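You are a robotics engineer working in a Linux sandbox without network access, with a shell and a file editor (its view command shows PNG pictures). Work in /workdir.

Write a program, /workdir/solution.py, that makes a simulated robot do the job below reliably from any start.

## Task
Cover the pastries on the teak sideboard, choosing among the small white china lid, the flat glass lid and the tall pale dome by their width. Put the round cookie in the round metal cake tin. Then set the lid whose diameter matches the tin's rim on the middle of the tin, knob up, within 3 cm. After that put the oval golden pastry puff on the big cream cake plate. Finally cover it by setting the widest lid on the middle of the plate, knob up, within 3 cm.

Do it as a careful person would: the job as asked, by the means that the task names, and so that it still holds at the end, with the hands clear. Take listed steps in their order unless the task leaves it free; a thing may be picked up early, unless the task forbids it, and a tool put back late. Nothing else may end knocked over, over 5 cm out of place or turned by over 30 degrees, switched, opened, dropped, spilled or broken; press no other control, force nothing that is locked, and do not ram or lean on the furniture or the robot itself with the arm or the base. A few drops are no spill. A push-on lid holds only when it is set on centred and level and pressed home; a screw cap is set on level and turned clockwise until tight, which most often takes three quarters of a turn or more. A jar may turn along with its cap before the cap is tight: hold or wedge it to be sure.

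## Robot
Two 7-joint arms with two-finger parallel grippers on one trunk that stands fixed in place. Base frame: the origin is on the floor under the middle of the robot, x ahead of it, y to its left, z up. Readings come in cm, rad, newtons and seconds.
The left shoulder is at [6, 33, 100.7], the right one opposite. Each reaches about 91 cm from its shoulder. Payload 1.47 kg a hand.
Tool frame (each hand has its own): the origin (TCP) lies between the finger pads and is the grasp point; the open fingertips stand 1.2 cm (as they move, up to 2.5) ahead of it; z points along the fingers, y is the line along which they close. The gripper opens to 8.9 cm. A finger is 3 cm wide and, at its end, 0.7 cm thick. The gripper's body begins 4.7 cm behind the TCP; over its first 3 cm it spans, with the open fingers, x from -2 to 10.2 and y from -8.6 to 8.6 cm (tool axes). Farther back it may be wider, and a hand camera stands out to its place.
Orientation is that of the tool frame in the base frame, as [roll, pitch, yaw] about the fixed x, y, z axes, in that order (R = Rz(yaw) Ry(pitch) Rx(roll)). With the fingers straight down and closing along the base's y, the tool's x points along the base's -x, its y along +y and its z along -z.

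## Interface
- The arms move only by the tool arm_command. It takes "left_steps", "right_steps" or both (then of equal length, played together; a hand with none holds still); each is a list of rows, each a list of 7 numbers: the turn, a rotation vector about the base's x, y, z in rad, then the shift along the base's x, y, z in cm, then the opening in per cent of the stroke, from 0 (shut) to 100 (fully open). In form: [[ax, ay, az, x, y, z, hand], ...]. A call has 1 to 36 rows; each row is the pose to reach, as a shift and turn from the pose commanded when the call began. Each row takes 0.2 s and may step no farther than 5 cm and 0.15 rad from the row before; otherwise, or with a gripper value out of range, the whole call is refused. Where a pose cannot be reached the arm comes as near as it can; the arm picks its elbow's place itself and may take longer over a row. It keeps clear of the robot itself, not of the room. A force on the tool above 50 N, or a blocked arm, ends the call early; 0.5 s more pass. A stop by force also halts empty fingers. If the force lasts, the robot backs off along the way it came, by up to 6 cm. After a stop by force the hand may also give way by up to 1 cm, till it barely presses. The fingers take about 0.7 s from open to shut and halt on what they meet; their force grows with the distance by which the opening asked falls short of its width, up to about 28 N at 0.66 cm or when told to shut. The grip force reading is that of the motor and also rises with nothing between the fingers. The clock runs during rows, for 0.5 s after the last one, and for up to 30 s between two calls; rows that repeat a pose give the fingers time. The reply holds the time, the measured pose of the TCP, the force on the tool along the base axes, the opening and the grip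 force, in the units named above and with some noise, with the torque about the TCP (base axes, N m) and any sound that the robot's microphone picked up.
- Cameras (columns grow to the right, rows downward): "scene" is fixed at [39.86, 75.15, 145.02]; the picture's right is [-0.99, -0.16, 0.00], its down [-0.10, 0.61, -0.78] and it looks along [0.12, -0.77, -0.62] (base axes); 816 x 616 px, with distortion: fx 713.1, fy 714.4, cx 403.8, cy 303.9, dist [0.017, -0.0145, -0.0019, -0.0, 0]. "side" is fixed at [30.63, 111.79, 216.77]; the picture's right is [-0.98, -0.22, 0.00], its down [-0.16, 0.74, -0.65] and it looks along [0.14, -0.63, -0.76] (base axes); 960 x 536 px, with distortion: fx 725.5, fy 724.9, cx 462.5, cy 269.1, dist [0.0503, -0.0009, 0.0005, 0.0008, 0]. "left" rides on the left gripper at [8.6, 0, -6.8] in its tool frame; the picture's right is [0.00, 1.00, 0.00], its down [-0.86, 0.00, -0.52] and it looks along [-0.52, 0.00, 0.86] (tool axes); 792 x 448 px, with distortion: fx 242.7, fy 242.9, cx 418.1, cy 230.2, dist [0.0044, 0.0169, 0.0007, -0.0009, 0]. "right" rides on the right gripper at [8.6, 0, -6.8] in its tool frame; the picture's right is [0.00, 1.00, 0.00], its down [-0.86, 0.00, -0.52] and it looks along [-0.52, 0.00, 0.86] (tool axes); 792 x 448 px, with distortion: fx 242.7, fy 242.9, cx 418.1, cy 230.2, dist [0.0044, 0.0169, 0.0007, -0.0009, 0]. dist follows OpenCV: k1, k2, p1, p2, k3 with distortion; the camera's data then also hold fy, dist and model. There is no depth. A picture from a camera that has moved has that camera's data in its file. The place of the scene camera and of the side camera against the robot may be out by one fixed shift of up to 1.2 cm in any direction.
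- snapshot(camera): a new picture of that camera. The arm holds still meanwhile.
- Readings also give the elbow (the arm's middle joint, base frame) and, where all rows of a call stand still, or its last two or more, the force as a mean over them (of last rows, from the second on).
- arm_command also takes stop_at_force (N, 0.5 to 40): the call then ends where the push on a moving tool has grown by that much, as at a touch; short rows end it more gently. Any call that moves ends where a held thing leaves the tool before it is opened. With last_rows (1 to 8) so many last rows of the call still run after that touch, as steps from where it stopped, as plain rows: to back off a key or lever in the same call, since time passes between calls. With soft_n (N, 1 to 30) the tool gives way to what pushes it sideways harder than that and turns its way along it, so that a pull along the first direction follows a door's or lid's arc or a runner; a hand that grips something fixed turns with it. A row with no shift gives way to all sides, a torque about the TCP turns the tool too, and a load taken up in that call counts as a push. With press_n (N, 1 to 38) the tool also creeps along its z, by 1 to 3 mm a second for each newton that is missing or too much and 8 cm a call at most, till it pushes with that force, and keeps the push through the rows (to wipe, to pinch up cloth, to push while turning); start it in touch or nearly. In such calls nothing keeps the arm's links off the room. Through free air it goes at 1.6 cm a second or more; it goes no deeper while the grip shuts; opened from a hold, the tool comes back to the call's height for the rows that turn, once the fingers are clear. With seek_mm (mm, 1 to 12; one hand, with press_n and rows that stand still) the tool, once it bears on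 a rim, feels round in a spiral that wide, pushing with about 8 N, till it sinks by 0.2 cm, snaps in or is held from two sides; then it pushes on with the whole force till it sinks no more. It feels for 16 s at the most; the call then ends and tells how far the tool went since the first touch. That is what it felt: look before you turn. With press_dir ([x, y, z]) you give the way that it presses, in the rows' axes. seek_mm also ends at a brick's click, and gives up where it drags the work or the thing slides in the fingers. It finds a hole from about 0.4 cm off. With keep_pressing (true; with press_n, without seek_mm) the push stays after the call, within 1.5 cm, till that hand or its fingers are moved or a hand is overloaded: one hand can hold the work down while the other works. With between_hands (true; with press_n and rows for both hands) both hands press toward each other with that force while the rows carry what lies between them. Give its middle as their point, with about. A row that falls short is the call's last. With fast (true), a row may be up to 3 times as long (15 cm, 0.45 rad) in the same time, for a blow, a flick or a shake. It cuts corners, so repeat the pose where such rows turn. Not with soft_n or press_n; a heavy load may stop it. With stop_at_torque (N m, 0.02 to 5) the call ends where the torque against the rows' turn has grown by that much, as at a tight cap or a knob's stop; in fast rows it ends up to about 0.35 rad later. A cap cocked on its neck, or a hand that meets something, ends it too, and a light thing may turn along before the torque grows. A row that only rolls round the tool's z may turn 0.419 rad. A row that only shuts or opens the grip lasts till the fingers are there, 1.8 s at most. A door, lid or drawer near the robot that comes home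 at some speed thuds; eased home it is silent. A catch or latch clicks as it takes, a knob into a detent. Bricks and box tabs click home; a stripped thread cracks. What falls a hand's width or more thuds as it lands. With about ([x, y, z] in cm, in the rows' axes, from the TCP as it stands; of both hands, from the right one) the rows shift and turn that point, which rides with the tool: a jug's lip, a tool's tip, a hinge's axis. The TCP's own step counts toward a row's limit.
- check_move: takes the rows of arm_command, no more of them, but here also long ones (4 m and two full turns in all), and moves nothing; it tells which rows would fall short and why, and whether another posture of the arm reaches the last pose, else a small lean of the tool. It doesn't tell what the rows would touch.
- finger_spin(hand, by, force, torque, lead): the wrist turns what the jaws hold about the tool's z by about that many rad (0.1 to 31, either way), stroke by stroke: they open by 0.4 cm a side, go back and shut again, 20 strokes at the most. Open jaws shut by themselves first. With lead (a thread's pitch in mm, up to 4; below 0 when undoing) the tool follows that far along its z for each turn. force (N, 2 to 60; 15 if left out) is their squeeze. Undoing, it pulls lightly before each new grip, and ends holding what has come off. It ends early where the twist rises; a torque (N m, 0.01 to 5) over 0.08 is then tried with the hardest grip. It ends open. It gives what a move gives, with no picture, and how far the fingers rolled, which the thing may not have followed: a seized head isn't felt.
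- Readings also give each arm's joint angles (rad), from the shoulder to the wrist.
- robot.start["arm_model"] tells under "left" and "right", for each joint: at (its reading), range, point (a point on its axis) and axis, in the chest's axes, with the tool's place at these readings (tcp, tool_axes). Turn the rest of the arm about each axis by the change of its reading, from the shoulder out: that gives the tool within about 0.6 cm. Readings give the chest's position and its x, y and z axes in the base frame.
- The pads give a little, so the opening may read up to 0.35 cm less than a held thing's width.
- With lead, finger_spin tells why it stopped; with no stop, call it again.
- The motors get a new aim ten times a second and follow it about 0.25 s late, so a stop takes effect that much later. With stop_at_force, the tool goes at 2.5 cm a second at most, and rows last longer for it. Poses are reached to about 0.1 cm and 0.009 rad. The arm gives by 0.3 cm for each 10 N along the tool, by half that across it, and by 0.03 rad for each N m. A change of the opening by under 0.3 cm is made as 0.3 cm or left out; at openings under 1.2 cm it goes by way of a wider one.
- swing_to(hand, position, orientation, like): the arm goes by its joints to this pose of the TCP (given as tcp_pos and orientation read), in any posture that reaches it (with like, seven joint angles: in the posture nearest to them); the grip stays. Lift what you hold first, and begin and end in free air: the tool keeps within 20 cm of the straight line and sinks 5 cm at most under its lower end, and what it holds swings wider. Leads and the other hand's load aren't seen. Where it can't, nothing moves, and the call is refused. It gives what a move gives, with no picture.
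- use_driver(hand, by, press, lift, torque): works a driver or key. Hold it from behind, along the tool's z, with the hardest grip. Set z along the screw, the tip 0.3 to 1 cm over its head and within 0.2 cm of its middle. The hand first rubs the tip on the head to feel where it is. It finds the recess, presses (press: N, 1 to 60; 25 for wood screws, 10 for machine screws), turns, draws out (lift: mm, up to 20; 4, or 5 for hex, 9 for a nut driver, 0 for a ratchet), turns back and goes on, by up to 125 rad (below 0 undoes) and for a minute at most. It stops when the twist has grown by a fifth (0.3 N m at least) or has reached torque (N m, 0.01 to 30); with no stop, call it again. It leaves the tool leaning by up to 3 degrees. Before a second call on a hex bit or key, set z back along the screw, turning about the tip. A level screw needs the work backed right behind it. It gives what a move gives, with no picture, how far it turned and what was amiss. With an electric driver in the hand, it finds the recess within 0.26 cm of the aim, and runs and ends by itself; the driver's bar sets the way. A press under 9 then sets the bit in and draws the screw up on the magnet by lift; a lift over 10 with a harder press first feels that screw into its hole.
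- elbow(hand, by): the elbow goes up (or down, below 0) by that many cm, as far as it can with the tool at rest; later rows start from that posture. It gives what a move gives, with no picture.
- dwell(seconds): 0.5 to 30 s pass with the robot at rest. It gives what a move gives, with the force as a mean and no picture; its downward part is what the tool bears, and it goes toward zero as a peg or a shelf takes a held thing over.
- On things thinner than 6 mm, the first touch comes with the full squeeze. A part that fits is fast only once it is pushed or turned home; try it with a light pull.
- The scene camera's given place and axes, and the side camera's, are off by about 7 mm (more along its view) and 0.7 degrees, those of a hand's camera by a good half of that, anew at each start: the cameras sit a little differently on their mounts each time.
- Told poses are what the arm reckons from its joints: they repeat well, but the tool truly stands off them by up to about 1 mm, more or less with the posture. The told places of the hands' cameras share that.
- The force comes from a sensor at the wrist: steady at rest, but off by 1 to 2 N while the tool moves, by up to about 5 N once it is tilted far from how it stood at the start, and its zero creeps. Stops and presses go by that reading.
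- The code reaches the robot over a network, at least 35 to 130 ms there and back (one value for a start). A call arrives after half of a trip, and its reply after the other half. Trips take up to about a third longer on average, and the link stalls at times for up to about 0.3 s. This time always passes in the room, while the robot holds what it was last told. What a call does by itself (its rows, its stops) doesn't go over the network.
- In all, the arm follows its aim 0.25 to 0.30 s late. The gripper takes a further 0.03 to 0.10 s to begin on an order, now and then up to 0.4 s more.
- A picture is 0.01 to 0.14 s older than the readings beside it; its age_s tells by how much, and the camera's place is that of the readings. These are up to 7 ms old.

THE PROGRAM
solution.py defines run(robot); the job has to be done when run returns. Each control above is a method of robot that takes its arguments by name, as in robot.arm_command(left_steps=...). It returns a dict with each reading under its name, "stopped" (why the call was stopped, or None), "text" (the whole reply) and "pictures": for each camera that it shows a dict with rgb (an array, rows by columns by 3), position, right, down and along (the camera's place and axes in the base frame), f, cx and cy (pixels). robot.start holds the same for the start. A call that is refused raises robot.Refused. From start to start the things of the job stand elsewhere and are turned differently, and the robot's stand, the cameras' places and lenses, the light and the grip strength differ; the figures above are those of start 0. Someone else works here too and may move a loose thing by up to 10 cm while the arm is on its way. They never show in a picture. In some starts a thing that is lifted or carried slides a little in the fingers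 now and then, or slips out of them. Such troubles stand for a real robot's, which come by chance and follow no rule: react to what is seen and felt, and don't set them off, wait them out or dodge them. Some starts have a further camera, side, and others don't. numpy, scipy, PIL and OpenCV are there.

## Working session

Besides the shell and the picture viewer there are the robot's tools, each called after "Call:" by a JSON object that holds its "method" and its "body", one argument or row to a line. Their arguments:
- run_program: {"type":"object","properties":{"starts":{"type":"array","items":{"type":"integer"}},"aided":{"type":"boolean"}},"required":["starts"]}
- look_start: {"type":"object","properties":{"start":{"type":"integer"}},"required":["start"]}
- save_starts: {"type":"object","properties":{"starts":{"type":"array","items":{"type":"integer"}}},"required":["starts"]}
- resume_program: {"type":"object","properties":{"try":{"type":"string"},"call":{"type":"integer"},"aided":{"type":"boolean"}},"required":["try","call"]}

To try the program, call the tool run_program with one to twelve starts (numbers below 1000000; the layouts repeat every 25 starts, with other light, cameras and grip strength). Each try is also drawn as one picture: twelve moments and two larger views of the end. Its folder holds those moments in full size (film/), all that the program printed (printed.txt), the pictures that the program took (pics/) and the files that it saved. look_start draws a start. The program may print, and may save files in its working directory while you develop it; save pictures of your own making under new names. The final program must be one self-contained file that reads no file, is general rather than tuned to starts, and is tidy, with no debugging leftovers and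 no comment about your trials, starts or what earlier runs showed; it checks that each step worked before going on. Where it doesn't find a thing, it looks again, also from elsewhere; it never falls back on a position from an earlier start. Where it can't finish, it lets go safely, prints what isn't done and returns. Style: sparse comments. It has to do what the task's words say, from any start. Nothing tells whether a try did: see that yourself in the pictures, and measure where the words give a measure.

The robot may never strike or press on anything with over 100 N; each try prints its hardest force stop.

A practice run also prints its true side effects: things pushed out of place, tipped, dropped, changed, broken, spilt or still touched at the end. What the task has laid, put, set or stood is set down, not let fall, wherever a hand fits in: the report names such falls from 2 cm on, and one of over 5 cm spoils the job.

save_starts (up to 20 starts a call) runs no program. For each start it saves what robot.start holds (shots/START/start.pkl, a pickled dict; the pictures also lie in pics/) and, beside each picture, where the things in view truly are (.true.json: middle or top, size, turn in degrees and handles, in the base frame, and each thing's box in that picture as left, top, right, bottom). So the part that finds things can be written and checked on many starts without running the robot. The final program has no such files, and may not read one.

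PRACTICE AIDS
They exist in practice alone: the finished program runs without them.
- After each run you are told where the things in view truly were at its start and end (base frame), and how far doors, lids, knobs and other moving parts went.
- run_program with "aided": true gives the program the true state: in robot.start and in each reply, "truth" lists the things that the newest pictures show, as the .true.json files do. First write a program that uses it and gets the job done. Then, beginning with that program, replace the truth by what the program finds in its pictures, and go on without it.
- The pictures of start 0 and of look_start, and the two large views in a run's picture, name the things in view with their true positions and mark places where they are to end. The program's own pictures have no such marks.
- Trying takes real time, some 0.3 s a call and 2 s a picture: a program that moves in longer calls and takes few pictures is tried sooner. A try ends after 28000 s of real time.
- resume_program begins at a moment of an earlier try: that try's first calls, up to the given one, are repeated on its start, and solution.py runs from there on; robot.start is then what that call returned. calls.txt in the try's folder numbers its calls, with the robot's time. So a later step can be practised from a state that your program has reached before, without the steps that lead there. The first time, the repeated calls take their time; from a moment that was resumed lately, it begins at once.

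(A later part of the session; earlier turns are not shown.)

```bash
cd /workdir && cat src/d_job.py
```

```text
@dataclass
class Grip:
    hand: str
    thing: Thing
    heading: float
    tilt: float
    roll: float
    swing: float        # turn between taking and setting down
    short: float        # how far short of the middle it is set down, to spare reach
    aside: np.ndarray   # shift of the hover pose

    def __post_init__(self):
        self.span = self.thing.span(self.heading)

    def pose(self, base):
        return tipped(grip_pose(self.thing, base, self.roll, self.tilt, self.heading, self.span), base, self.thing.lean)

    def setting(self, base):
        return grip_pose(self.thing, base, self.roll, self.tilt, self.heading + self.swing, self.span)

    def hover(self):
        return backed_off(self.pose(self.thing.at), 6, 4) + self.aside

    def shaky(self):
        return self.span > 2.2 * self.thing.pinch[1] or abs(self.roll) > 0.15


class Job(Sight):
    def __init__(self, robot):
        super().__init__(robot)
        self.mishaps, self.trail = [], []
        self.undone = ["cookie into the tin", "matching lid on the tin", "puff onto the plate", "widest lid on the plate"]

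    def in_place(self, thing, vessel):
        if thing.lost or vessel.lost:
            return False
        off = thing.at - vessel.seat(thing)
        room = 2.0 if thing.knob else vessel.radius - thing.radius if vessel.height > 3 else 4.0
        return np.hypot(*off[:2]) < room and abs(off[2]) < 1 and np.hypot(*thing.lean) < 0.15

    def arch(self, thing, start, goal):
        """How far above the straight way to the goal the thing just clears what is beneath, at each of the SHARES."""
        solids = self.solids(thing)[len(FURNITURE):] * [1, 1, 1, 1, 1, 1, 1, 0]
        points = np.linspace(start, goal + 0 * start, 41, axis=-2)
        beneath = np.stack([level < thing.radius + 1.5 for level, _ in self.room.gaps(points, solids)], -1)
        ground = np.where(beneath, solids[:, 2] + solids[:, 5], TOP + 0.8).max(-1)
        steps = maximum_filter1d(ground, 11, mode="nearest") - points[..., 2]
        clearance = 1.4 + thing.radius * np.sin(np.hypot(*thing.lean))
        return np.concatenate([steps[..., ::5], ground[..., -1:] - goal[2]], -1) + clearance

    def way_out(self, thing, goal):
        """Places for the thing's base by which it is drawn out from what hems it in, just above where it lies."""
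        solids, start = self.solids(thing), thing.at + [0, 0, 2.15]
        fixed = np.arange(len(solids)) < len(FURNITURE)
        bottoms, tops = solids[:, 2] - solids[:, 5], solids[:, 2] + solids[:, 5]
        beside = (tops > start[2] - 0.2) & (bottoms < start[2] + thing.height)
        above = fixed & (bottoms < start[2] + thing.height + 10)
        if any(level < thing.radius - 1 for level, _ in self.room.gaps(thing.at, solids[beside & ~fixed])):
            return np.array([start, start])

        def places(trials):
            return start + bundle(trials[..., ::2], trials[..., 1::2], 0)

        def cost(trials):
            stops = np.concatenate([places(0 * trials[:, :2]), places(trials), np.tile(goal, (len(trials), 1, 1))], 1)
            points = np.linspace(stops[:, 1:], stops[:, :-1], 10, endpoint=False, axis=2)
            gaps = np.stack([level for level, _ in self.room.gaps(points, solids)], -1) - thing.radius
            close = np.maximum(0, 2.5 - gaps) ** 2 + 10 * np.maximum(0, 0.5 - gaps)
            tight = close[:, :2][..., beside].reshape(len(trials), 20, -1)
            cramped = (np.maximum(0, [[6], [14]] - (gaps[:, :2, 0][..., above] + thing.radius)) * [[0.6], [0.25]]) ** 2
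            brink = np.maximum(0, thing.radius + 5 - self.room.from_base(stops[:, 1:3])[..., 0]) ** 2
            return ((tight.max(1) + tight.mean(1)).sum(1) + 3 * close[:, 1, 0][:, above].sum(1) + cramped.sum((1, 2))
                    + close[:, 2][..., above].max(1).sum(1) + 0.4 * self.arch(thing, stops[:, 2], goal).mean(1)
                    + 0.5 * brink.sum(1) + 0.15 * np.linalg.norm(np.diff(stops[:, :3], axis=1), axis=-1).sum(1))

        return places(search(cost, [-5, -5, -18, -18], [5, 5, 18, 18], usual=0, size=256, rounds=6)[0])

    def way_over(self, grip, pose, start, goal):
        """From a pose that holds the thing at `start`: the poses along its arch, on the goal, and drawn back."""
        toward = (self.arms[grip.hand].points[0] - goal) * [1, 1, 0]
        down = grip.setting(goal + np.multiply.outer(grip.short, toward / np.linalg.norm(toward)))
        way = [pose + share * (down - pose) + rise * UP for share, rise in zip(SHARES, self.arch(grip.thing, start, goal))]
        return [*way, down, backed_off(down, 5, 5)]

    def plan_grip(self, hand, thing, goal, path, size):
        """The best way for this hand to take the thing and to set it down, with its cost."""
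        solids = np.r_[self.solids(thing), self.parked(other(hand))]
        easy, here = self.bearing(hand, thing.at), self.pose(hand)
        tilts, roll, liking = ((0, 1.35), 0, 0.8) if thing.knob else ((-0.65, 1.0), 0.25, 0)
        if thing.height < 1 and not thing.knob:
            tilts, roll = (-0.5, 0.5), 0

        def grips(trials):
            return Grip(hand, thing, *trials.T[:5], bundle(*trials.T[5:], 0, 0, 0, 0))

        def cost(trials):
            grip = grips(trials)
            keys = [grip.hover(), *(grip.pose(place) for place in (thing.at, *path))]
            keys += self.way_over(grip, keys[-1], path[-1], goal)
            length, width = thing.pinch[:2]
            slant = (length ** 2 - width ** 2) * np.sin(2 * (grip.heading - thing.yaw)) * 2 / grip.span ** 2
            unease = ((8 if thing.knob else 20 if roll else 200) * (grip.tilt - liking) ** 2 + 300 * grip.roll ** 2 + np.abs(grip.swing)
                      + 6 * grip.short ** 2 + 0.15 * (grip.aside ** 2).sum(-1) + np.abs(grip.heading - here[5])
                      + 100 * slant ** 2 + 8 * (grip.span - 2 * width))
            return self.strain(hand, np.stack(keys, 1), thing.opening(grip.heading), solids, lead_in=True) + unease

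        best, value = search(cost, [easy - 3, tilts[0], -roll, -1.7, 0, -5, -5],
                             [easy + 3, tilts[1], roll, 1.7, thing.leeway(), 5, 5],
                             [easy if thing.knob else np.nan, np.nan, np.nan, self.bearing(hand, goal) - easy, 0, 0, 0], size, rounds=6)
        return grips(best), value

    def choose_grip(self, thing, goal):
        """Plan for the hand at work; search harder, and for the other hand, while no good plan is found."""
        plans, path = [], self.way_out(thing, goal)
        for hand, size, good in ((self.hand, 96, 25), (other(self.hand), 96, 40), (self.hand, 400, 60), (other(self.hand), 400, 0)):
            grip, value = self.plan_grip(hand, thing, goal, path, size)
            plans.append((value + 12 * (hand != self.hand) + 20 * self.mishaps.count((hand, thing)), value, grip))
            rank, value, grip = min(plans, key=lambda plan: plan[0])
            if rank < good:
                break
        return grip, value

    def clearing(self, thing):
        """The most open spot nearby to which the thing could slide."""
        solids, shares = self.solids(thing), np.linspace(0, 1, 8)[:, None]
        standing = (solids[:, 2] - solids[:, 5] < thing.at[2] + thing.height) & (solids[:, 2] + solids[:, 5] > thing.at[2] + 0.5)

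        def crowding(trials):
            places = thing.at + shares * bundle(*trials.T, 0)[:, None]
            gaps = np.stack([level for level, _ in self.room.gaps(places, solids)], -1)
            scrape = np.maximum(0, np.minimum(gaps[:, 0], thing.radius + 1) - gaps.min(1))[:, standing]
            brink = np.maximum(0, thing.radius + 3.5 - self.room.from_base(places[:, -1])[:, 0])
            return ((np.maximum(0, thing.radius + 8 - gaps[:, -1]) ** 2).sum(1) + 100 * (scrape.sum(1) + brink)
                    + np.linalg.norm(trials, axis=1))

        return thing.at + np.append(search(crowding, [-12, -12], [12, 12])[0], 0)

    def draw_out(self, thing, goal):
        """Slide a thing that the fingers cannot get round to the goal, with shut fingertips on its top."""
        solids, shift = self.solids(thing), goal - thing.at
        lead = 0.6 * thing.radius * shift / np.linalg.norm(shift) if thing.knob else 0
        spot = thing.at + lead + [0, 0, thing.height]

        def poses(trials):
            touch = backed_off(bundle(*spot, 0, *trials.T), fingertip(0), 1.5 * np.abs(np.sin(trials[:, :1])))
            touch[:, :2] += (1.5 * np.sign(trials[:, 0]) * np.cos(trials[:, 0]))[:, None] * bundle(np.cos(trials[:, 1]), np.sin(trials[:, 1]))
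            end = touch + np.r_[shift, 0, 0, 0]
            return np.stack([backed_off(touch, 3, 4), touch + 2.5 * UP, touch, end, backed_off(end, 3, 5)], 1)

        plans = {hand: search(lambda trials: self.strain(hand, poses(trials), 0, np.r_[solids, self.parked(other(hand))], True),
                              [0, -3], [1.1, 3], size=48) for hand in HANDS}
        hand = min(HANDS, key=lambda hand: plans[hand][1] + 15 * (hand != self.hand))
        if plans[hand][1] > HOPELESS:
            raise Stuck(f"the {thing.name} is out of reach")
        hover, above, touch, end, clear = poses(plans[hand][0][None])[0]
        self.take_up(hand)
        self.asked[hand] = 0
        self.travel(hand, hover)
        if self.move(hand, [above, touch - UP], stride=0.4, stop_at_force=3) and self.pose(hand)[2] < touch[2] + 2:
            self.move(hand, self.pose(hand) + end - touch, stride=0.6, press_n=8 if thing.knob else 3, press_dir=[0, 0, -1])
            thing.at = goal
        self.move(hand, [self.pose(hand) + 2 * UP, backed_off(self.pose(hand), 3, 5)])

    def approach(self, grip):
        """Bring the open fingers round the thing, looking at each stage; False if anything there has moved."""
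        hand, thing = grip.hand, grip.thing
        place, yaw = thing.at, thing.yaw
        self.take_up(hand)
        self.asked[hand] = float(thing.opening(grip.heading))
        self.travel(hand, grip.hover())
        views = self.views()
        thing.lost = not self.find(thing, views[:1])

        def undisturbed(leeway):
            turned = thing.oval and abs(wrap(2 * (thing.yaw - yaw))) > 0.6
            return not thing.lost and not turned and np.linalg.norm(thing.at - place) < leeway

        if self.check_others(thing, views) > 1 or not undisturbed(1.2):
            return False
        clear = not self.move(hand, backed_off(grip.pose(thing.at), 2, 1), stop_at_force=8)
        thing.lost = not self.find(thing, [self.view(hand)])
        if clear and undisturbed(1.5):
            place, clear = thing.at, self.settle(grip)
            views = self.views()
            self.check_others(thing, views)
            if self.check(thing, views[:1]) < 0.7 and clear:
                thing.at = place
                return True
        if not clear:
            self.mishaps.append((hand, thing))
        self.move(hand, backed_off(self.pose(hand), 4, 4))
        return False

    def settle(self, grip):
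        """Lower the fingers round the thing; for a flat one, so far that they rest on the top once they are closed."""
        hand, thing = grip.hand, grip.thing
        pose = grip.pose(thing.at)
        if thing.pinch[3] > 0:
            self.move(hand, [backed_off(pose, 2, 1), pose], stride=0.5, stop_at_force=5)
            return np.linalg.norm((self.pose(hand) - pose)[:3]) < 0.4
        growth = fingertip(grip.span) - fingertip(self.gap(hand))
        self.move(hand, [backed_off(pose, 2, 1), pose + 0.8 * UP], stride=0.5, stop_at_force=5)
        self.move(hand, pose - 0.7 * UP, stride=0.2, stop_at_force=3)
        touch = self.pose(hand)
        return touch[2] < pose[2] - growth + 0.45 and not self.move(hand, touch + (growth - 0.14) * UP)

    def holds(self, grip):
        return 1.1 * grip.thing.pinch[1] < self.gap(grip.hand) < grip.span + 0.8 and self.squeeze(grip.hand) > 1.6

    def pinch(self, grip):
        """Close on a brittle pastry until it is held with 5 to 10 N; the jaws make a fine step only with a run-up."""
        gap = grip.span + 0.05
        while gap > 1.1 * grip.thing.pinch[1]:
            self.set_gap(grip.hand, gap)
            force = self.squeeze(grip.hand)
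            if force > 5:
                return
            if force > 1.6:
                self.set_gap(grip.hand, gap + 1)
            gap -= (7.5 - force) / 30 if force > 1.6 else JAW_STEP

    def carry(self, grip, keys, stride):
        stopped = self.move(grip.hand, keys, stride=stride)
        if self.holds(grip) and self.squeeze(grip.hand) < 3:
            self.set_gap(grip.hand, self.asked[grip.hand] - JAW_STEP)
        if not self.holds(grip):
            raise Stuck(f"the {grip.thing.name} slipped out")
        if stopped:
            raise Stuck(stopped)
        grip.thing.at = self.held_at(grip)
        self.trail += keys

    def lift(self, grip, path):
        self.held, self.trail = grip, [self.pose(grip.hand)]
        if grip.thing.knob:
            self.set_gap(grip.hand, 0)
        else:
            self.pinch(grip)
        if not self.holds(grip):
            raise Stuck(f"the fingers missed the {grip.thing.name}")
        self.carry(grip, [grip.pose(grip.thing.at) + 1.05 * UP], 0.5)
        self.carry(grip, [grip.pose(place) for place in path], 1.5)

    def cross(self, grip, goal):
        """Carry the held thing to just over the goal, turning as suits best now; gives the height for setting it down."""
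        solids, pose, start = self.solids(grip.thing), self.pose(grip.hand), self.held_at(grip)
        turned = pose[5] - grip.heading

        def cost(trials):
            grip.swing, grip.short = trials.T
            keys = np.stack(self.way_over(grip, pose, start, goal), 1)
            return self.strain(grip.hand, keys, grip.span + 1, solids) + np.abs(grip.swing - turned) + 6 * grip.short ** 2

        (grip.swing, grip.short), value = search(cost, [turned - 1.7, 0], [turned + 1.7, grip.thing.leeway()], size=32)
        if value > HOPELESS:
            raise Stuck(f"the place for the {grip.thing.name} is out of reach")
        *way, down, _ = self.way_over(grip, pose, start, goal)
        self.carry(grip, way, 3)
        return down[2]

    def deliver(self, grip, vessel):
        for _ in range(6):
            level = self.cross(grip, vessel.seat(grip.thing))
            if self.check(vessel, self.views()) < 0.8 and self.lower(grip, level):
                return
        raise Stuck(f"the {grip.thing.name} does not come to rest on the {vessel.name}")

    def lower(self, grip, level):
        """Go down until the held thing is borne; False if that is not felt with the hand at about this level."""
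        hand, force = grip.hand, 4.5 if grip.thing.knob else 2.5
        for depth, stride, push in ((-1.8, 0.5, force + 2), (1, 0.3, force), (1, 0.3, force + 2)):
            pose = self.pose(hand)
            touched = self.move(hand, pose + (level - depth - pose[2]) * UP, stride=stride, stop_at_force=push)
            if not self.holds(grip) or depth > 0 and self.pose(hand)[2] < level + 0.6:
                break
        return not self.holds(grip) or touched and self.pose(hand)[2] < level + 1.6

    def release(self):
        grip, self.held = self.held, None
        hand, thing = grip.hand, grip.thing
        thing.yaw += self.pose(hand)[5] - grip.heading
        thing.at, thing.lean, thing.lost, thing.fell = self.held_at(grip), (0, 0), True, not self.holds(grip)
        self.set_gap(hand, max(self.gap(hand), 2 * thing.pinch[1]) + (2.0 if thing.knob else 1.0))
        pose = self.pose(hand)
        self.move(hand, [backed_off(pose, 2, 1), backed_off(pose, 5, 5)])

    def held_at(self, grip):
        pose = self.pose(grip.hand)
        return pose[:3] - grip_pose(grip.thing, np.zeros(3), *pose[3:], grip.span)[:3]

    def put_back(self):
        """After a mishap: take what is still held back along its way, and set it down where it was."""
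        grip = self.held
        if self.holds(grip):
            self.move(grip.hand, [*self.trail[:0:-1], self.trail[0] + 1.8 * UP], stride=1.5)
            self.lower(grip, self.trail[0][2])
        self.release()

    def try_once(self, thing, vessel):
        """Carry the thing to the vessel or, if it cannot be held well where it lies, only into the open."""
        goal, direct = vessel.seat(thing), True
        grip, cost = self.choose_grip(thing, goal)
        if (cost > HOPELESS or grip.shaky()) and thing.at[2] < TOP + 1.5:
            spot = self.clearing(thing)
            if np.linalg.norm(spot - thing.at) > 2:
                shifting, shifting_cost = self.choose_grip(thing, spot)
                if cost > HOPELESS or shifting_cost < cost + 30:
                    goal, direct, grip, cost = spot, False, shifting, shifting_cost
        if cost > HOPELESS:
            if direct:
                raise Stuck(f"the {thing.name} is out of reach")
            self.draw_out(thing, goal)
        elif self.approach(grip):
            self.lift(grip, self.way_out(thing, goal))
            if direct:
                self.deliver(grip, vessel)
            else:
                self.lower(grip, self.cross(grip, goal))
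            self.release()

    def bring(self, thing, vessel):
        """Put the thing in or on the vessel, and see that it is there. If it fell there, it is set down anew."""
        for tries_left in range(11, -1, -1):
            for item in (vessel, thing):
                if item.lost and not self.seek(item):
                    raise Stuck(f"the {item.name} is nowhere to be seen")
            if self.in_place(thing, vessel) and not (thing.fell and tries_left > 3):
                return
            if not tries_left:
                raise Stuck(f"the {thing.name} could not be brought to the {vessel.name}")
            try:
                self.try_once(thing, vessel)
            except Stuck as trouble:
                print(f"Trying again: {trouble}")
                self.mishaps.append((self.hand, thing))
                if self.held:
                    self.put_back()
                else:
                    self.seek(thing)
            views = self.views()
            thing.lost = not self.find(thing, views)
            self.check_others(thing, views)

    def do(self):
        self.survey()
        cookie, puff, tin, plate, *lids = self.things
        lids = [lid for lid in lids if lid.width]
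        if len(lids) < 2 or not tin.width:
            raise Stuck("the tin and the lids could not be measured")
        fitting, widest = min(lids, key=lambda lid: abs(lid.width - tin.width)), max(lids, key=lambda lid: lid.width)
        if fitting is widest or abs(fitting.width - tin.width) > 2:
            raise Stuck("no lid of the tin's width is to be seen")
        steps = [(cookie, tin), (fitting, tin), (puff, plate), (widest, plate)]
        for thing, vessel in steps:
            self.bring(thing, vessel)
            self.undone.pop(0)
        self.undone = ["the last check of both lids"]
        self.watch(self.room.to_base(MIDDLE), 38)
        views = self.views()
        for lid, vessel in steps[1::2]:
            lid.lost = not self.find(lid, views)
            self.bring(lid, vessel)


def run(robot):
    job = Job(robot)
    try:
        job.do()
    except (Stuck, robot.Refused) as trouble:
        if job.held:
            job.put_back()
        print(f"Stopped: {trouble}. Not done: {'; '.join(job.undone)}.")
```

```bash
cd /workdir && cat src/a_model.py
```

```text
"""Cookie into the tin, the matching lid on the tin, puff onto the plate, the widest lid over it.

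Lengths are in cm, in the base frame. A pose is [x, y, z, roll, tilt, heading]: heading is where the
camera's side of the hand faces, tilt swings the fingers from straight down toward that heading.
"""
from dataclasses import dataclass

import cv2
import numpy as np
from scipy.ndimage import maximum_filter1d
from scipy.spatial.transform import Rotation

HANDS = ("left", "right")
STROKE = 8.88
JAW_STEP = 0.35     # the smallest that the jaws make well
TOP = 83.0
UP = np.array([0.0, 0, 1, 0, 0, 0])
HOPELESS = 150.0
SEEN = 0.35
SHARES = np.r_[0:9, 8] / 8     # of a carry's way; at its end the hand sinks straight down
MIDDLE = np.array([19, 35, TOP])
HOMES = {"left": np.array([27.0, 35, 113]), "right": np.array([27.0, -35, 113])}

# What the arms keep out of, as spans of depth behind the sideboard's front edge, of distance left of
# the oven's side, and of height.
FURNITURE = np.array([
    [37.2, 55, -60, 150, 86, 230],     # blind
    [1, 41, -55, 0, 83, 120],          # oven
    [-2, 3, -55, 6.7, 109, 119],       # its handle and the towel that hangs over it
    [-5, 2.5, -55, 2.7, 103, 119],
    [0.5, 33.5, -55, 2.2, 111, 120.5],
    [12, 33, 77, 90, 83, 95],          # drinking glasses
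    [26, 33, 69.5, 77, 83, 95],
    [0, 45, 88, 150, 83, 145],         # covered appliance
])

# Edges to be matched in pictures: both ends, and the way out of the surface that ends there. Those of the
# room are given as above; those of a finger in the tool's axes, from the middle of its pad's tip.
LANDMARKS = {
    "wood": [[1.5, 2, 83, 1.5, 40, 83, -1, 0, 0], [1.5, 45, 83, 1.5, 84, 83, -1, 0, 0],     # front edge
             [3.7, -60, 0, 3.3, 120, 0, -3, 0, 0], [4, -0.5, 83, 20, -0.5, 83, 0, -1, 0]],  # foot, foot of the oven
    "black": [[37.5, 0, 97, 37.3, 0, 110, 1, 0, 0]],                                        # back of the oven
    "pink": [[6, 0.3, 112.7, 31, 0.3, 112.3, 0, 0, -1]],                                    # towel
    "blue": [[12.4, 90.2, 83.2, 4.1, 95.1, 83.2, -0.6, -0.8, 0], [13.5, 90, 85, 15.2, 90, 103, 1, 0, 0]],  # cover
}
FINGER = [[-1.28, -0.04, -3.14, -1.28, -0.04, -0.54, 0, -1, 0], [-0.88, 0.04, -0.04, 1.22, 0.04, -0.04, 0, -1, 0],
          [1.42, 0.15, -0.02, 1.42, 0.55, -0.02, 0, 0, 1], [1.62, 0.7, -0.54, 1.62, 0.7, -1.74, 0, 1, 0]]


class Stuck(Exception):
    """A step cannot go on as it was planned."""


@dataclass(eq=False)
class Thing:
    name: str
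    colour: str
    rings: tuple            # level circles that outline it: (shift along its length, radius, height)
    radius: float
    height: float           # without the knob
    knob: tuple = None      # radius, top
    floor: float = None     # of a vessel
    pinch: tuple = None     # half length and half width of the part to hold, its height, lowest fingertip
    oval: bool = False
    at: np.ndarray = None   # middle of its base
    yaw: float = 0.0
    lean: tuple = (0, 0)    # rotation vector about the middle of its base
    width: float = None     # as measured
    lost: bool = True       # its place is not to be trusted
    fell: bool = False      # it last left the fingers by slipping

    def solids(self):
        x, y, z = self.at
        hollow = 0 if self.floor is None else self.radius - (0.8 if self.height > 3 else 3)
        parts = [[x, y, z + self.height / 2, 0, 0, self.height / 2, self.radius, hollow]]
        if self.knob:
            parts.append([x, y, z + self.knob[1] / 2, 0, 0, self.knob[1] / 2, self.knob[0], 0])
        return parts

    def tumbled(self):
        """Whether it is a lid that may lie anyhow."""
        return bool(self.fell and self.knob)

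    def state(self):
        return np.array([*self.at, self.yaw, *self.lean, 1])

    def settle(self, state):
        self.at, self.yaw, self.lean, self.lost = state[:3], state[3], tuple(state[4:6]), False

    def seat(self, thing):
        """Where another thing's base lies once it is in or on the middle of this one."""
        return self.at + [0, 0, self.floor if self.floor and thing.radius < self.radius - 1.5 else self.height]

    def leeway(self):
        """How far off a vessel's middle it may be set on purpose."""
        return 1.2 if self.knob else 2.5

    def span(self, heading):
        """Width between fingers that close across this heading."""
        skew = heading - self.yaw
        return 2 * np.hypot(self.pinch[0] * np.sin(skew), self.pinch[1] * np.cos(skew))

    def opening(self, heading):
        return np.minimum(self.span(heading) + (2.4 if self.knob else 1.6), STROKE)


def known_things():
    puff = ((0, 2.08, 1.38), (1.2, 1.95, 1.38), (-1.2, 1.95, 1.38), (2.2, 1.48, 1.38), (-2.2, 1.48, 1.38),
            (1, 1.58, 2.1), (-1, 1.58, 2.1), (1, 1.58, 0.4), (-1, 1.58, 0.4))
    dome = ((0, 10.4, 0), (0, 10.22, 4), (0, 9.92, 8), (0, 8.45, 10.5))
    return (
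        Thing("cookie", "golden", ((0, 2.45, 0.22), (0, 2.03, 0.9)), 2.5, 0.9, pinch=(2.45, 2.45, 0.13, 0)),
        Thing("puff", "golden", puff, 3.4, 2.5, pinch=(3.4, 1.9, 1.25, 0.2), oval=True),
        Thing("tin", "grey", ((0, 9.03, 5.9),), 9.0, 6, floor=0.3),
        Thing("plate", "pale", ((0, 13.9, 1.4),), 13.0, 1.8, floor=1.1),
        Thing("china lid", "pale", ((0, 4.15, 0.25),), 4.05, 1.5, knob=(0.9, 3), pinch=(0.9, 0.9, 2.5, 1.5)),
        Thing("glass lid", "grey", ((0, 9.3, 0.35),), 8.9, 0.6, knob=(1.75, 4.4), pinch=(1.75, 1.75, 3.85, 2.55)),
        Thing("dome", "pale", dome, 10.3, 10.6, knob=(1.2, 13.1), pinch=(1.2, 1.2, 12.4, 10.95)),
    )


def wrap(angle):
    return (angle + np.pi) % (2 * np.pi) - np.pi


def bundle(*parts):
    return np.stack(np.broadcast_arrays(*parts), -1).astype(float)


def tool_axes(pose):
    (cr, ct, ch), (sr, st, sh) = (np.moveaxis(f(pose[..., 3:]), -1, 0) for f in (np.cos, np.sin))
    x, y, z = bundle(ct * ch, ct * sh, st), bundle(sh, -ch, 0), bundle(st * ch, st * sh, -ct)
    cr, sr = cr[..., None], sr[..., None]
    return np.stack([x, cr * y + sr * z, cr * z - sr * y], -1)


def fingertip(gap):
    """How far the fingertips stand ahead of the TCP."""
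    return np.sqrt(5.5 ** 2 - (gap / 2 - 0.89) ** 2) - 3


def grip_pose(thing, base, roll, tilt, heading, span):
    """Pose that holds a thing, `span` wide, with its base at `base`, in the middle of the slanted pads."""
    pose = bundle(0, 0, 0, roll, tilt, heading)
    x, y, z = np.moveaxis(tool_axes(pose), -1, 0)
    level, lowest = thing.pinch[2:]
    depth, slope = level - lowest, np.tan(np.abs(tilt) + 1e-6)
    from_corner = (np.minimum(depth / slope, 3 / np.cos(tilt) - depth * slope) - depth * slope) / 2
    ahead = np.sign(tilt) * (1.5 * np.cos(tilt) - from_corner)
    rise = 1.5 * np.abs(x[..., 2]) + (span / 2 + 0.7) * np.abs(y[..., 2]) - depth
    tips, across = bundle(ahead * np.cos(heading), ahead * np.sin(heading), rise), bundle(np.sin(heading), -np.cos(heading), 0)
    tips -= across * ((tips * y).sum(-1) / (across * y).sum(-1))[..., None]
    pose[..., :3] = base + [0, 0, level] + tips - z * fingertip(np.asarray(span))[..., None]
    return pose


def tipping(lean):
    lean = np.asarray(lean, float)
    return Rotation.from_rotvec(bundle(lean[..., 0], lean[..., 1], 0)).as_matrix()


def tipped(pose, about, lean):
    turn = tipping(lean)
    x, y, _ = np.moveaxis(turn @ tool_axes(pose), -1, 0)
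    tilt, heading = np.arcsin(x[..., 2]), pose[..., 5] + wrap(np.arctan2(x[..., 1], x[..., 0]) - pose[..., 5])
    roll = np.arcsin(np.clip(-y[..., 2] / np.cos(tilt), -1, 1))
    return np.concatenate([about + (pose[..., :3] - about) @ turn.T, bundle(roll, tilt, heading)], -1)


def backed_off(pose, back, up):
    return pose + up * UP - back * np.concatenate([tool_axes(pose)[..., 2], 0 * pose[..., :3]], -1)


def between(keys, stride, turn):
    """Evenly spaced poses from each key pose [..., key, pose] to the next, without the first."""
    legs = []
    for a, b in zip(np.moveaxis(keys, -2, 0), np.moveaxis(keys, -2, 0)[1:]):
        shift, swing = np.linalg.norm((b - a)[..., :3], axis=-1), np.linalg.norm((b - a)[..., 3:], axis=-1)
        count = max(1, int(np.ceil(max(shift.max() / stride, swing.max() / turn))))
        legs += [a + (b - a) * step / count for step in range(1, count + 1)]
    return np.stack(legs, -2)


def search(cost, low, high, usual=np.nan, size=128, rounds=4):
    """Minimise a batched cost over a box, sampling first near the usual values and then round the best trials."""
    rng = np.random.default_rng(0)
    low, high = np.array(low, float), np.array(high, float)
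    trials = rng.uniform(low, high, (2 * size, len(low)))
    trials += np.nan_to_num(usual - trials) * np.linspace(1, 0, 2 * size)[:, None] ** 0.5
    for shrink in 7 * 1.7 ** np.arange(rounds):
        costs = cost(trials)
        best = trials[np.argsort(costs)[:size // 8]]
        noise = rng.normal(size=(size, len(low))) * (high - low) / shrink * (rng.random((size, len(low))) < 0.6)
        parents = (len(best) * rng.random(size) ** 2).astype(int)
        trials = np.r_[best[:4], np.clip(best[parents] + noise, low, high)]
    return best[0], costs.min()


class Room:
    """The sideboard's frame. Solids are [x, y, z, half depth, half length, half height, radius, hollow]."""

    def __init__(self, x, y, heading):
        self.corner, self.heading = np.array([x, y, 0.0]), heading
        self.turn = Rotation.from_euler("z", heading).as_matrix()
        middle, half = (FURNITURE[:, 1::2] + FURNITURE[:, ::2]) / 2, (FURNITURE[:, 1::2] - FURNITURE[:, ::2]) / 2
        self.furniture = np.c_[self.to_base(middle), half, np.zeros((len(half), 2))]

    def to_base(self, points):
        return np.asarray(points, float) @ self.turn.T + self.corner

    def from_base(self, points):
        return (points - self.corner) @ self.turn

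    def gaps(self, points, solids):
        """Level and upright distances of the points from each solid in turn."""
        u, v, w = np.moveaxis(self.from_base(points), -1, 0).astype(np.float32, order="C")
        for x, y, z, depth, length, height, radius, hollow in np.c_[self.from_base(solids[:, :3]), solids[:, 3:]].tolist():
            if radius:
                away = np.sqrt((u - x) ** 2 + (v - y) ** 2)
                level = np.maximum(away - radius, hollow - away) if hollow else away - radius
            else:
                level = outside(np.abs(u - x) - depth, np.abs(v - y) - length)
            yield level, np.abs(w - z) - height


def outside(a, b):
    return np.sqrt(np.maximum(a, 0) ** 2 + np.maximum(b, 0) ** 2) + np.minimum(np.maximum(a, b), 0)


class Arm:
    """Kinematics of one arm, for batches of joint angles, and its bulk as spheres."""

    def __init__(self, start, hand):
        model, chest = start["arm_model"][hand], np.array(start["chest axes"]).T
        self.side = 1 if hand == "left" else -1
        self.rest, self.limits = np.array(model["at"]), np.array(model["range"]) + [0.08, -0.08]
        self.limits[3] = 0.38, 2.6     # the elbow, from stretched to as far folded as it is driven
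        self.points = np.array(model["point"]) @ chest.T + start["chest position"]
        self.axes = np.array(model["axis"]) @ chest.T
        self.axes /= np.linalg.norm(self.axes, axis=1, keepdims=True)
        self.tcp = chest @ model["tcp"] + start["chest position"]
        self.tool = Rotation.from_matrix(chest @ np.array(model["tool_axes"]).T).as_matrix()
        self.reach = sum(np.linalg.norm(np.diff(self.points[[0, 3, 5]], axis=0), axis=1))
        self.skews = np.array([np.cross(np.eye(3), axis) for axis in self.axes])

    def forward(self, joints):
        """TCP, tool axes, and a point and the axis of each joint."""
        angle = (joints - self.rest)[..., None, None]
        turns = np.eye(3) + np.sin(angle) * self.skews + (1 - np.cos(angle)) * (self.skews @ self.skews)
        for j in range(1, 7):
            turns[:, j] = turns[:, j - 1] @ turns[:, j]
        links = np.einsum("njab,jb->nja", turns, np.diff(np.r_[self.points, [self.tcp]], axis=0))
        ends = self.points[0] + np.cumsum(links, 1)
        return ends[:, 6], turns[:, 6] @ self.tool, ends - links, np.einsum("njab,jb->nja", turns, self.axes)

    def follow(self, joints, poses):
        """Track paths [path, step, pose] by least joint motion, as the arm does; gives frames and misses."""
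        joints = np.tile(joints, (len(poses), 1))
        frame, frames, misses = self.forward(joints), [], []
        for place, aim in zip(poses[..., :3].swapaxes(0, 1), tool_axes(poses).swapaxes(0, 1)):
            for tries in range(5):
                twist = aim @ frame[1].swapaxes(1, 2)
                error = np.c_[place - frame[0], 12.5 * (twist - twist.swapaxes(1, 2))[:, [2, 0, 1], [1, 2, 0]]]
                miss = np.linalg.norm(error, axis=1)
                busy = (miss > 0.05) & (miss < (np.inf if tries < 2 else 3))
                if tries == 4 or not busy.any():
                    break
                tcp, _, points, axes = (part[busy] for part in frame)
                jacobian = np.concatenate([np.cross(axes, tcp[:, None] - points), 25 * axes], 2)
                normal = jacobian.swapaxes(1, 2) @ jacobian + (0.5 + 3 * miss[busy, None, None]) * np.eye(6)
                change = (jacobian @ np.linalg.solve(normal, error[busy, :, None]))[..., 0]
                change /= np.maximum(1, np.abs(change).max(1, keepdims=True) / 0.4)
                joints[busy] = np.clip(joints[busy] + change, *self.limits.T)
                for part, new in zip(frame, self.forward(joints[busy])):
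                    part[busy] = new
            frames.append([part.copy() for part in frame])
            misses.append(miss)
        return [np.stack(part, 1) for part in zip(*frames)], np.stack(misses, 1)

    def spheres(self, frame, gap):
        """Middles [..., sphere, xyz] and radii of spheres that cover the fingers, hand and links."""
        tcp, tool, points, axes = frame
        half, tip = np.asarray(gap, float) / 2, fingertip(gap)
        hand = [(x, side * y, z, r) for side in (-1, 1) for x, y, z, r in (
            (0.85, half + 0.3, tip - 0.65, 0.65), (-0.85, half + 0.3, tip - 0.65, 0.65),
            (0.6, half + 0.5, tip - 2.3, 0.9), (-0.6, half + 0.5, tip - 2.3, 0.9), (0, half + 0.9, tip - 4, 1.4),
            (0, half + 2.5, tip - 6.1, 1.7), (0, half / 2 + 3, tip / 2 - 7.5, 1.6), (0, 3, -7.8, 2.6),
            (0, 2, -10.5, 3.7), (-4.6, 1.2, -10.5, 1.9))]
        hand += [(8.9, 0, -7.5, 2), (6, 0, -9.3, 1.2), (-3.6, 0, -13, 2.8)]
        hand += [(0, 0, -back, 4.3) for back in (14, 18, 22, 26)]
        local = np.stack([bundle(x, y, z + 0 * half) for x, y, z, _ in hand], -2)
        elbow, fore, wrist = points[..., 3, :], points[..., 4, :], points[..., 5, :]
        along = axes[..., 4, :] * np.sign(((elbow - fore) * axes[..., 4, :]).sum(-1, keepdims=True))
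        bulge = 7 * self.side * axes[..., 5, :]
        links = [(wrist + share * bulge, 4.7) for share in (-0.4, 0.3, 1)]
        links += [(fore + back * along + share * bulge, 4.7) for back, share in
                  ((5, 0.95), (10, 0.6), (14, 0.25), (18, 0), (23, 0), (28, 0))]
        links += [(elbow + shift * axes[..., 3, :], 6) for shift in (-6, 0, 6)]
        links += [(points[..., 0, :] * (1 - share) + points[..., 2, :] * share, 6) for share in (0, 0.35, 0.7)]
        middles = np.concatenate([tcp[..., None, :] + local @ tool.swapaxes(-1, -2),
                                  np.stack([middle for middle, _ in links], -2)], -2)
        return middles, np.array([part[-1] for part in hand + links])
```

```bash
cd /workdir && cat src/b_view.py src/c_motion.py
```

```text
def ramp(value, low, high):
    return np.clip((value - low) / (high - low), 0, 1)


def white_balance(picture):
    """Gains that take a camera's colour cast off the room's plain surfaces, leaving the warm light."""
    pixels = np.array(picture["rgb"][::4, ::4], float).reshape(-1, 3)
    level = pixels.max(1)
    plain = pixels[(level > 70) & (level < 235) & (pixels.min(1) > 0.62 * level)]
    return np.float32([1.02, 1, 0.93] / np.median(plain / plain[:, 1:2], axis=0) if len(plain) > 500 else [1, 1, 1])


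def surfaces(colour):
    """How much each pixel looks like each kind of surface, from 0 to 1."""
    red, green, blue = cv2.split(colour)
    level = np.maximum(np.maximum(red, green), blue) + 8
    reddish, yellowish = (red - green) / level, (green - blue) / level
    plain = ramp(np.abs(reddish + yellowish), 0.46, 0.32) * ramp(np.abs(reddish), 0.22, 0.12)
    return {"golden": ramp(yellowish - reddish, -0.08, 0) * ramp(reddish + yellowish, 0.38, 0.48) * ramp(green, 12, 26),
            "wood": ramp(reddish, 0.14, 0.26) * ramp(yellowish - reddish, 0.1, 0) * ramp(yellowish, 0, 0.1),
            "pink": ramp(reddish, 0.35, 0.55) * ramp(yellowish, -0.05, -0.15) * ramp(red, 40, 70),
            "blue": ramp(reddish + yellowish, -0.25, -0.4) * ramp(reddish, -0.05, -0.15) * ramp(blue, 30, 50),
            "black": ramp(level, 90, 50),
            "pale": plain * ramp(green, 70, 130),
            "grey": plain * ramp(green, 18, 36) * (1 - 0.7 * ramp(green, 140, 190))}


def across(edges, spread, count):
    """Points [probe, offset, xyz] on both sides of straight edges."""
    start, end, way_out = np.reshape(edges, (-1, 3, 1, 1, 3)).swapaxes(0, 1)
    offsets = spread * np.array([[-1], [-2.5], [1], [2.5]])
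    return (start + np.linspace(0, 1, count)[:, None, None] * (end - start) + offsets * way_out).reshape(-1, 4, 3)


def outline(rings, states, eye, offsets, count):
    """Points [state, probe, offset, xyz] across the silhouette of a thing. A state is place, yaw, lean and scale."""
    turn = tipping(states[:, 4:6]) @ Rotation.from_euler("z", states[:, 3:4]).as_matrix()
    x, y, z = np.einsum("nab,na->bn", turn, eye - states[:, :3])[..., None, None]
    angles = np.arange(count)[:, None] * 2 * np.pi / count
    cos, sin, rings = np.cos(angles), np.sin(angles), np.array(rings, float)
    slope = ((rings[:, 0] - x) * cos - y * sin + rings[:, 1]) / np.maximum(z - rings[:, 2], 0.5)
    shift, radius, height = np.moveaxis(rings[slope.argmax(-1)], -1, 0)[..., None]
    radius = radius * states[:, 6, None, None] + offsets
    local = bundle(shift + radius * cos, radius * sin, height).reshape(len(states), -1, 3)
    return (states[:, None, :3] + local @ turn.swapaxes(1, 2)).reshape(*radius.shape, 3)


class View:
    """One picture, freed of its distortion. What cannot be seen in it is NaN, and counts neither for nor against a match."""

    def __init__(self, picture, gains):
        lens = np.array([[picture["f"], 0, picture["cx"]], [0, picture.get("fy", picture["f"]), picture["cy"]], [0, 0, 1]])
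        rgb, dist = np.array(picture["rgb"], np.float32) * gains, np.array(picture.get("dist", np.zeros(5)), float)
        straight = cv2.initUndistortRectifyMap(lens, dist, None, lens, rgb.shape[1::-1], cv2.CV_32FC1)
        colour = cv2.remap(cv2.GaussianBlur(rgb, (0, 0), 0.7), *straight, cv2.INTER_LINEAR, borderValue=(np.nan,) * 3)
        self.eye, self.focal = np.array(picture["position"], float), picture["f"]
        self.matrix = lens @ [picture[axis] for axis in ("right", "down", "along")]
        self.kinds, self.shades = surfaces(colour), colour[..., ::2] + 10

    def blank(self, middles, radii):
        height, width = self.shades.shape[:2]
        rows, columns = np.mgrid[2:height:4, 2:width:4]
        rays = (bundle(columns, rows, 1) @ np.linalg.inv(self.matrix).T).astype(np.float32)
        rays /= np.linalg.norm(rays, axis=-1, keepdims=True)
        middles = (middles - self.eye).astype(np.float32)
        tangents = (middles ** 2).sum(1) - radii ** 2
        blocked = (rays @ middles[tangents > 4].T > np.sqrt(tangents[tangents > 4])).any(-1)
        self.shades[cv2.resize(blocked.astype(np.uint8), (width, height), interpolation=cv2.INTER_NEAREST) > 0] = np.nan

    def pixels(self, points):
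        image = (points - self.eye) @ self.matrix.T
        return np.clip(image[..., :2] / np.maximum(image[..., 2:], 0.1), -9999, 9999).astype(np.float32)

    def layer(self, kind, rivals=()):
        """What is needed to match one kind of surface, without the things that could be mistaken for it."""
        layer = np.dstack([self.shades, self.kinds[kind], self.kinds["wood"] * (1 - self.kinds[kind])])
        for thing in rivals:
            rim = self.pixels(outline(thing.rings, thing.state()[None], self.eye, np.array([0.4]), 24)[0, :, 0])
            cv2.fillConvexPoly(layer, cv2.convexHull(rim.astype(np.int32)), (np.nan,) * 4)
        return layer

    def probe(self, layer, points):
        """For points [trial, probe, offset] across edges: the contrast, the kind and wood inside, and the kind outside."""
        pixels = self.pixels(points.reshape(len(points), -1, 3))
        values = cv2.remap(layer, pixels, None, cv2.INTER_LINEAR, borderValue=(np.nan,) * 4)
        inner, outer = np.moveaxis(values.reshape(*points.shape[:2], 2, -1, 4), (2, 4), (0, 1))
        level = np.maximum(inner[:2], outer[:2])
        step = np.abs(inner[:2] - outer[:2]) / np.maximum(level[..., :1], level[..., -1:])
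        return step.max(0), inner[2], inner[3], outer[2]

    def match(self, layer, points):
        """From 1 where the kind of surface ends at these edges, to below 0 where bare wood shows instead."""
        contrast, own, wood, _ = self.probe(layer, points)
        return np.nan_to_num(ramp(contrast, 0.1, 0.6) * own - 0.7 * wood).mean((1, 2))

    def likeness(self, layer, thing, states, slack=0):
        """How well the thing is seen in each state; with a slack of some cm the match is rough and quick."""
        pixel = np.linalg.norm(states[:, :3].mean(0) - self.eye) / self.focal

        def points(rings, count):
            spread = np.array([slack]) if slack else max(1.5 * pixel, 0.085 + 0.015 * rings[0][1]) * np.array([1, 2.5])
            return outline(rings, states, self.eye, np.r_[-spread, spread], count // 3 if slack else count)

        rim = self.match(layer, points(thing.rings, 48))
        if not thing.knob:
            return rim
        contrast, own, _, around = self.probe(layer, points([(0, thing.knob[0], thing.pinch[2])], 24))
        if thing.colour == "grey":      # the knob on the glass is dark; the others show only faintly
            return 0.6 * rim + 0.4 * np.nan_to_num(ramp(contrast, 0.1, 0.6) * around - own).mean((1, 2))
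        return 0.85 * rim + 0.4 * np.nan_to_num(ramp(contrast, 0.02, 0.1) * own * around).mean((1, 2))


class Body:
    """The robot's readings, and moves that keep clear of the room."""

    def __init__(self, robot):
        self.robot, self.reading = robot, robot.start
        self.arms = {hand: Arm(robot.start, hand) for hand in HANDS}
        self.asked = {hand: min(self.gap(hand), STROKE) for hand in HANDS}
        self.things = known_things()
        self.room, self.hand = None, "left"

    def gap(self, hand):
        return self.reading[hand + "_finger_gap"]

    def squeeze(self, hand):
        return self.reading[hand + "_finger_force"]

    def joints(self, hand):
        return np.array(self.reading[hand + "_joint angles"])

    def bearing(self, hand, point):
        """Direction of a point from the shoulder: the heading at which the wrist is in mid range."""
        x, y = point[:2] - self.arms[hand].points[0, :2]
        return np.arctan2(y, x)

    def pose(self, hand):
        """The measured pose, its heading counted the way round that the wrist is wound."""
        tcp, (roll, pitch, yaw) = np.array(self.reading[hand + "_tcp_pos"]), self.reading[hand + "_orientation"]
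        wound = self.bearing(hand, tcp) + self.arms[hand].side * self.joints(hand)[6]
        return np.array([*tcp, wrap(roll - np.pi), -pitch, wound + wrap(yaw - wound)])

    def bulk(self, hand):
        middles, radii = self.arms[hand].spheres(self.arms[hand].forward(self.joints(hand)[None]), self.gap(hand))
        return middles[0], radii

    def solids(self, but=None):
        parts = [part for thing in self.things if thing.at is not None and thing is not but for part in thing.solids()]
        return np.r_[self.room.furniture, np.reshape(parts, (-1, 8))]

    def parked(self, hand):
        """Solids that stand for an arm when it is parked."""
        x, y, _ = HOMES[hand]
        return np.array([[x, y, 126, 0, 0, 16, 8, 0], [5, 1.1 * y, 118, 0, 0, 24, 14, 0]])

    def send(self, hand, rows, **guard):
        openings = np.full(len(rows), 100 * np.clip(self.asked[hand] / STROKE, 0, 1))
        self.reading = self.robot.arm_command(**{hand + "_steps": np.c_[rows, openings].tolist()}, **guard)
        return self.reading["stopped"]

    def set_gap(self, hand, gap):
        self.asked[hand] = float(gap)
        self.send(hand, np.zeros((1, 6)))

    def move(self, hand, keys, stride=3.5, **guard):
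        """Go through the key poses; gives the reason if the arm stopped early."""
        here = self.pose(hand)
        poses = between(np.vstack([here, keys]), stride, 0.13)
        most = 36 if np.ptp(poses[:, 5]) < 2 else 22     # rows a call, which must turn by less than half a circle
        for part in np.array_split(poses, -(-len(poses) // most)):
            turns = Rotation.from_matrix(tool_axes(part) @ tool_axes(here).T).as_rotvec()
            stopped = self.send(hand, np.c_[turns, part[:, :3] - here[:3]], **guard)
            here = self.pose(hand)
            if stopped:
                return stopped
            if np.abs((here - part[-1]) * [1, 1, 1, 10, 10, 10]).max() > 0.8:
                return "the arm fell short"
        return None

    def go(self, hand, keys, **how):
        stopped = self.move(hand, keys, **how)
        if stopped:
            raise Stuck(stopped)

    def strain(self, hand, keys, gap, solids, lead_in=False):
        """Cost of leading the hand through key poses [path, key, pose]: closeness to solids and lack of reach."""
        arm, keys = self.arms[hand], np.concatenate([np.tile(self.pose(hand), (len(keys), 1, 1)), keys], 1)
        skip = between(keys[:, :2], 9, 0.5).shape[1] - 1 if lead_in else 0
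        frames, misses = arm.follow(self.joints(hand), between(keys, 9, 0.5))
        middles, radii = arm.spheres([part[:, skip:] for part in frames], np.reshape(gap, (-1, 1)))
        clear = np.stack([(outside(*gaps) - radii.astype(np.float32)).min(-1) for gaps in self.room.gaps(middles, solids)], -1)
        close = np.maximum(0, 3.5 - clear) ** 2
        spare = arm.reach - np.linalg.norm(frames[2][:, skip:, 5] - arm.points[0], axis=-1).max(1)
        return (close.max(1).sum(1) + 2 * close.mean(1).sum(1) + 200 * np.maximum(0, -clear.min((1, 2)))
                + 10 * np.maximum(0, 1.5 - spare) ** 2 + 400 * np.maximum(0, misses[:, skip:].max(1) - 0.1) + 3 * misses.max(1))

    def travel(self, hand, goal, but=None):
        """Take the empty hand to a pose by the clearest way with two turning points."""
        here, (middles, radii) = self.pose(hand), self.bulk(other(hand))
        keep = radii > 1.9
        solids = np.r_[self.solids(but), np.c_[middles, 0 * middles[:, :2], radii + 1, radii + 1, 0 * radii][keep][::2]]

        def keys(trials):
            shares = np.array([[1 / 3], [2 / 3]])
            vias = here + shares * (goal - here) + trials.reshape(-1, 2, 6)
            vias[..., 2] = np.maximum(vias[..., 2], TOP + 10)
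            return np.concatenate([vias, np.tile(goal, (len(trials), 1, 1))], 1)

        def cost(trials):
            legs = np.diff(keys(trials), axis=1, prepend=np.tile(here, (len(trials), 1, 1)))
            rows = np.maximum(np.linalg.norm(legs[..., :3], axis=-1) / 3.5, np.linalg.norm(legs[..., 3:], axis=-1) / 0.13)
            return self.strain(hand, keys(trials), self.gap(hand), solids) + 0.3 * rows.sum(1)

        reach = np.tile([14, 14, 12, 0.1, 0.5, 0.6], 2)
        best, value = search(cost, -reach, reach, usual=0, size=64)
        if value > 2 * HOPELESS:
            raise Stuck(f"no clear way for the {hand} hand")
        self.go(hand, keys(best[None])[0])

    def park(self, hand):
        """Draw a hand back beside its shoulder, out of the other's way."""
        home, here = HOMES[hand], self.pose(hand)
        if np.linalg.norm(here[:3] - home) < 12:
            return

        def cost(trials):
            effort = np.linalg.norm(trials[:, :3] - home, axis=1) + 3 * np.abs(trials[:, 3:] - here[3:]).sum(1)
            return self.strain(hand, trials[:, None], self.gap(hand), self.solids(), lead_in=True) + effort

        self.travel(hand, search(cost, [*home - 6, 0, -0.2, -2.8], [*home + 6, 0, 0.5, 2.8], size=48)[0])

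    def take_up(self, hand):
        self.park(other(hand))
        self.hand = hand

    def watch(self, point, height):
        """Bring a hand camera to look down on a point from about this height, its picture lying along the sideboard."""
        def cost(hand, trials):
            tool, solids = tool_axes(trials), np.r_[self.solids(), self.parked(other(hand))]
            ray = point - trials[:, :3] - tool @ [8.6, 0, -6.8]
            aim = (ray * (tool @ [-0.28, 0, 0.96])).sum(1) / np.linalg.norm(ray, axis=1)
            view = 600 * (1 - aim) + 25 * (ray[:, :2] ** 2).sum(1) / height ** 2 + 0.2 * (ray[:, 2] + height) ** 2
            return (self.strain(hand, trials[:, None], self.gap(hand), solids, lead_in=True) + view
                    + 12 * (trials[:, 5] - self.room.heading) ** 2)

        low, high = [*point + [-35, -25, height - 22], 0, 0, -2.5], [*point + [5, 25, height], 0, 0.9, 2.5]
        plans = {hand: search(lambda trials: cost(hand, trials), low, high, size=64, rounds=6) for hand in HANDS}
        hand = min(HANDS, key=lambda hand: plans[hand][1] + 25 * (hand != self.hand))
        self.take_up(hand)
        self.travel(hand, plans[hand][0])


def other(hand):
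    return HANDS[hand == "left"]
```

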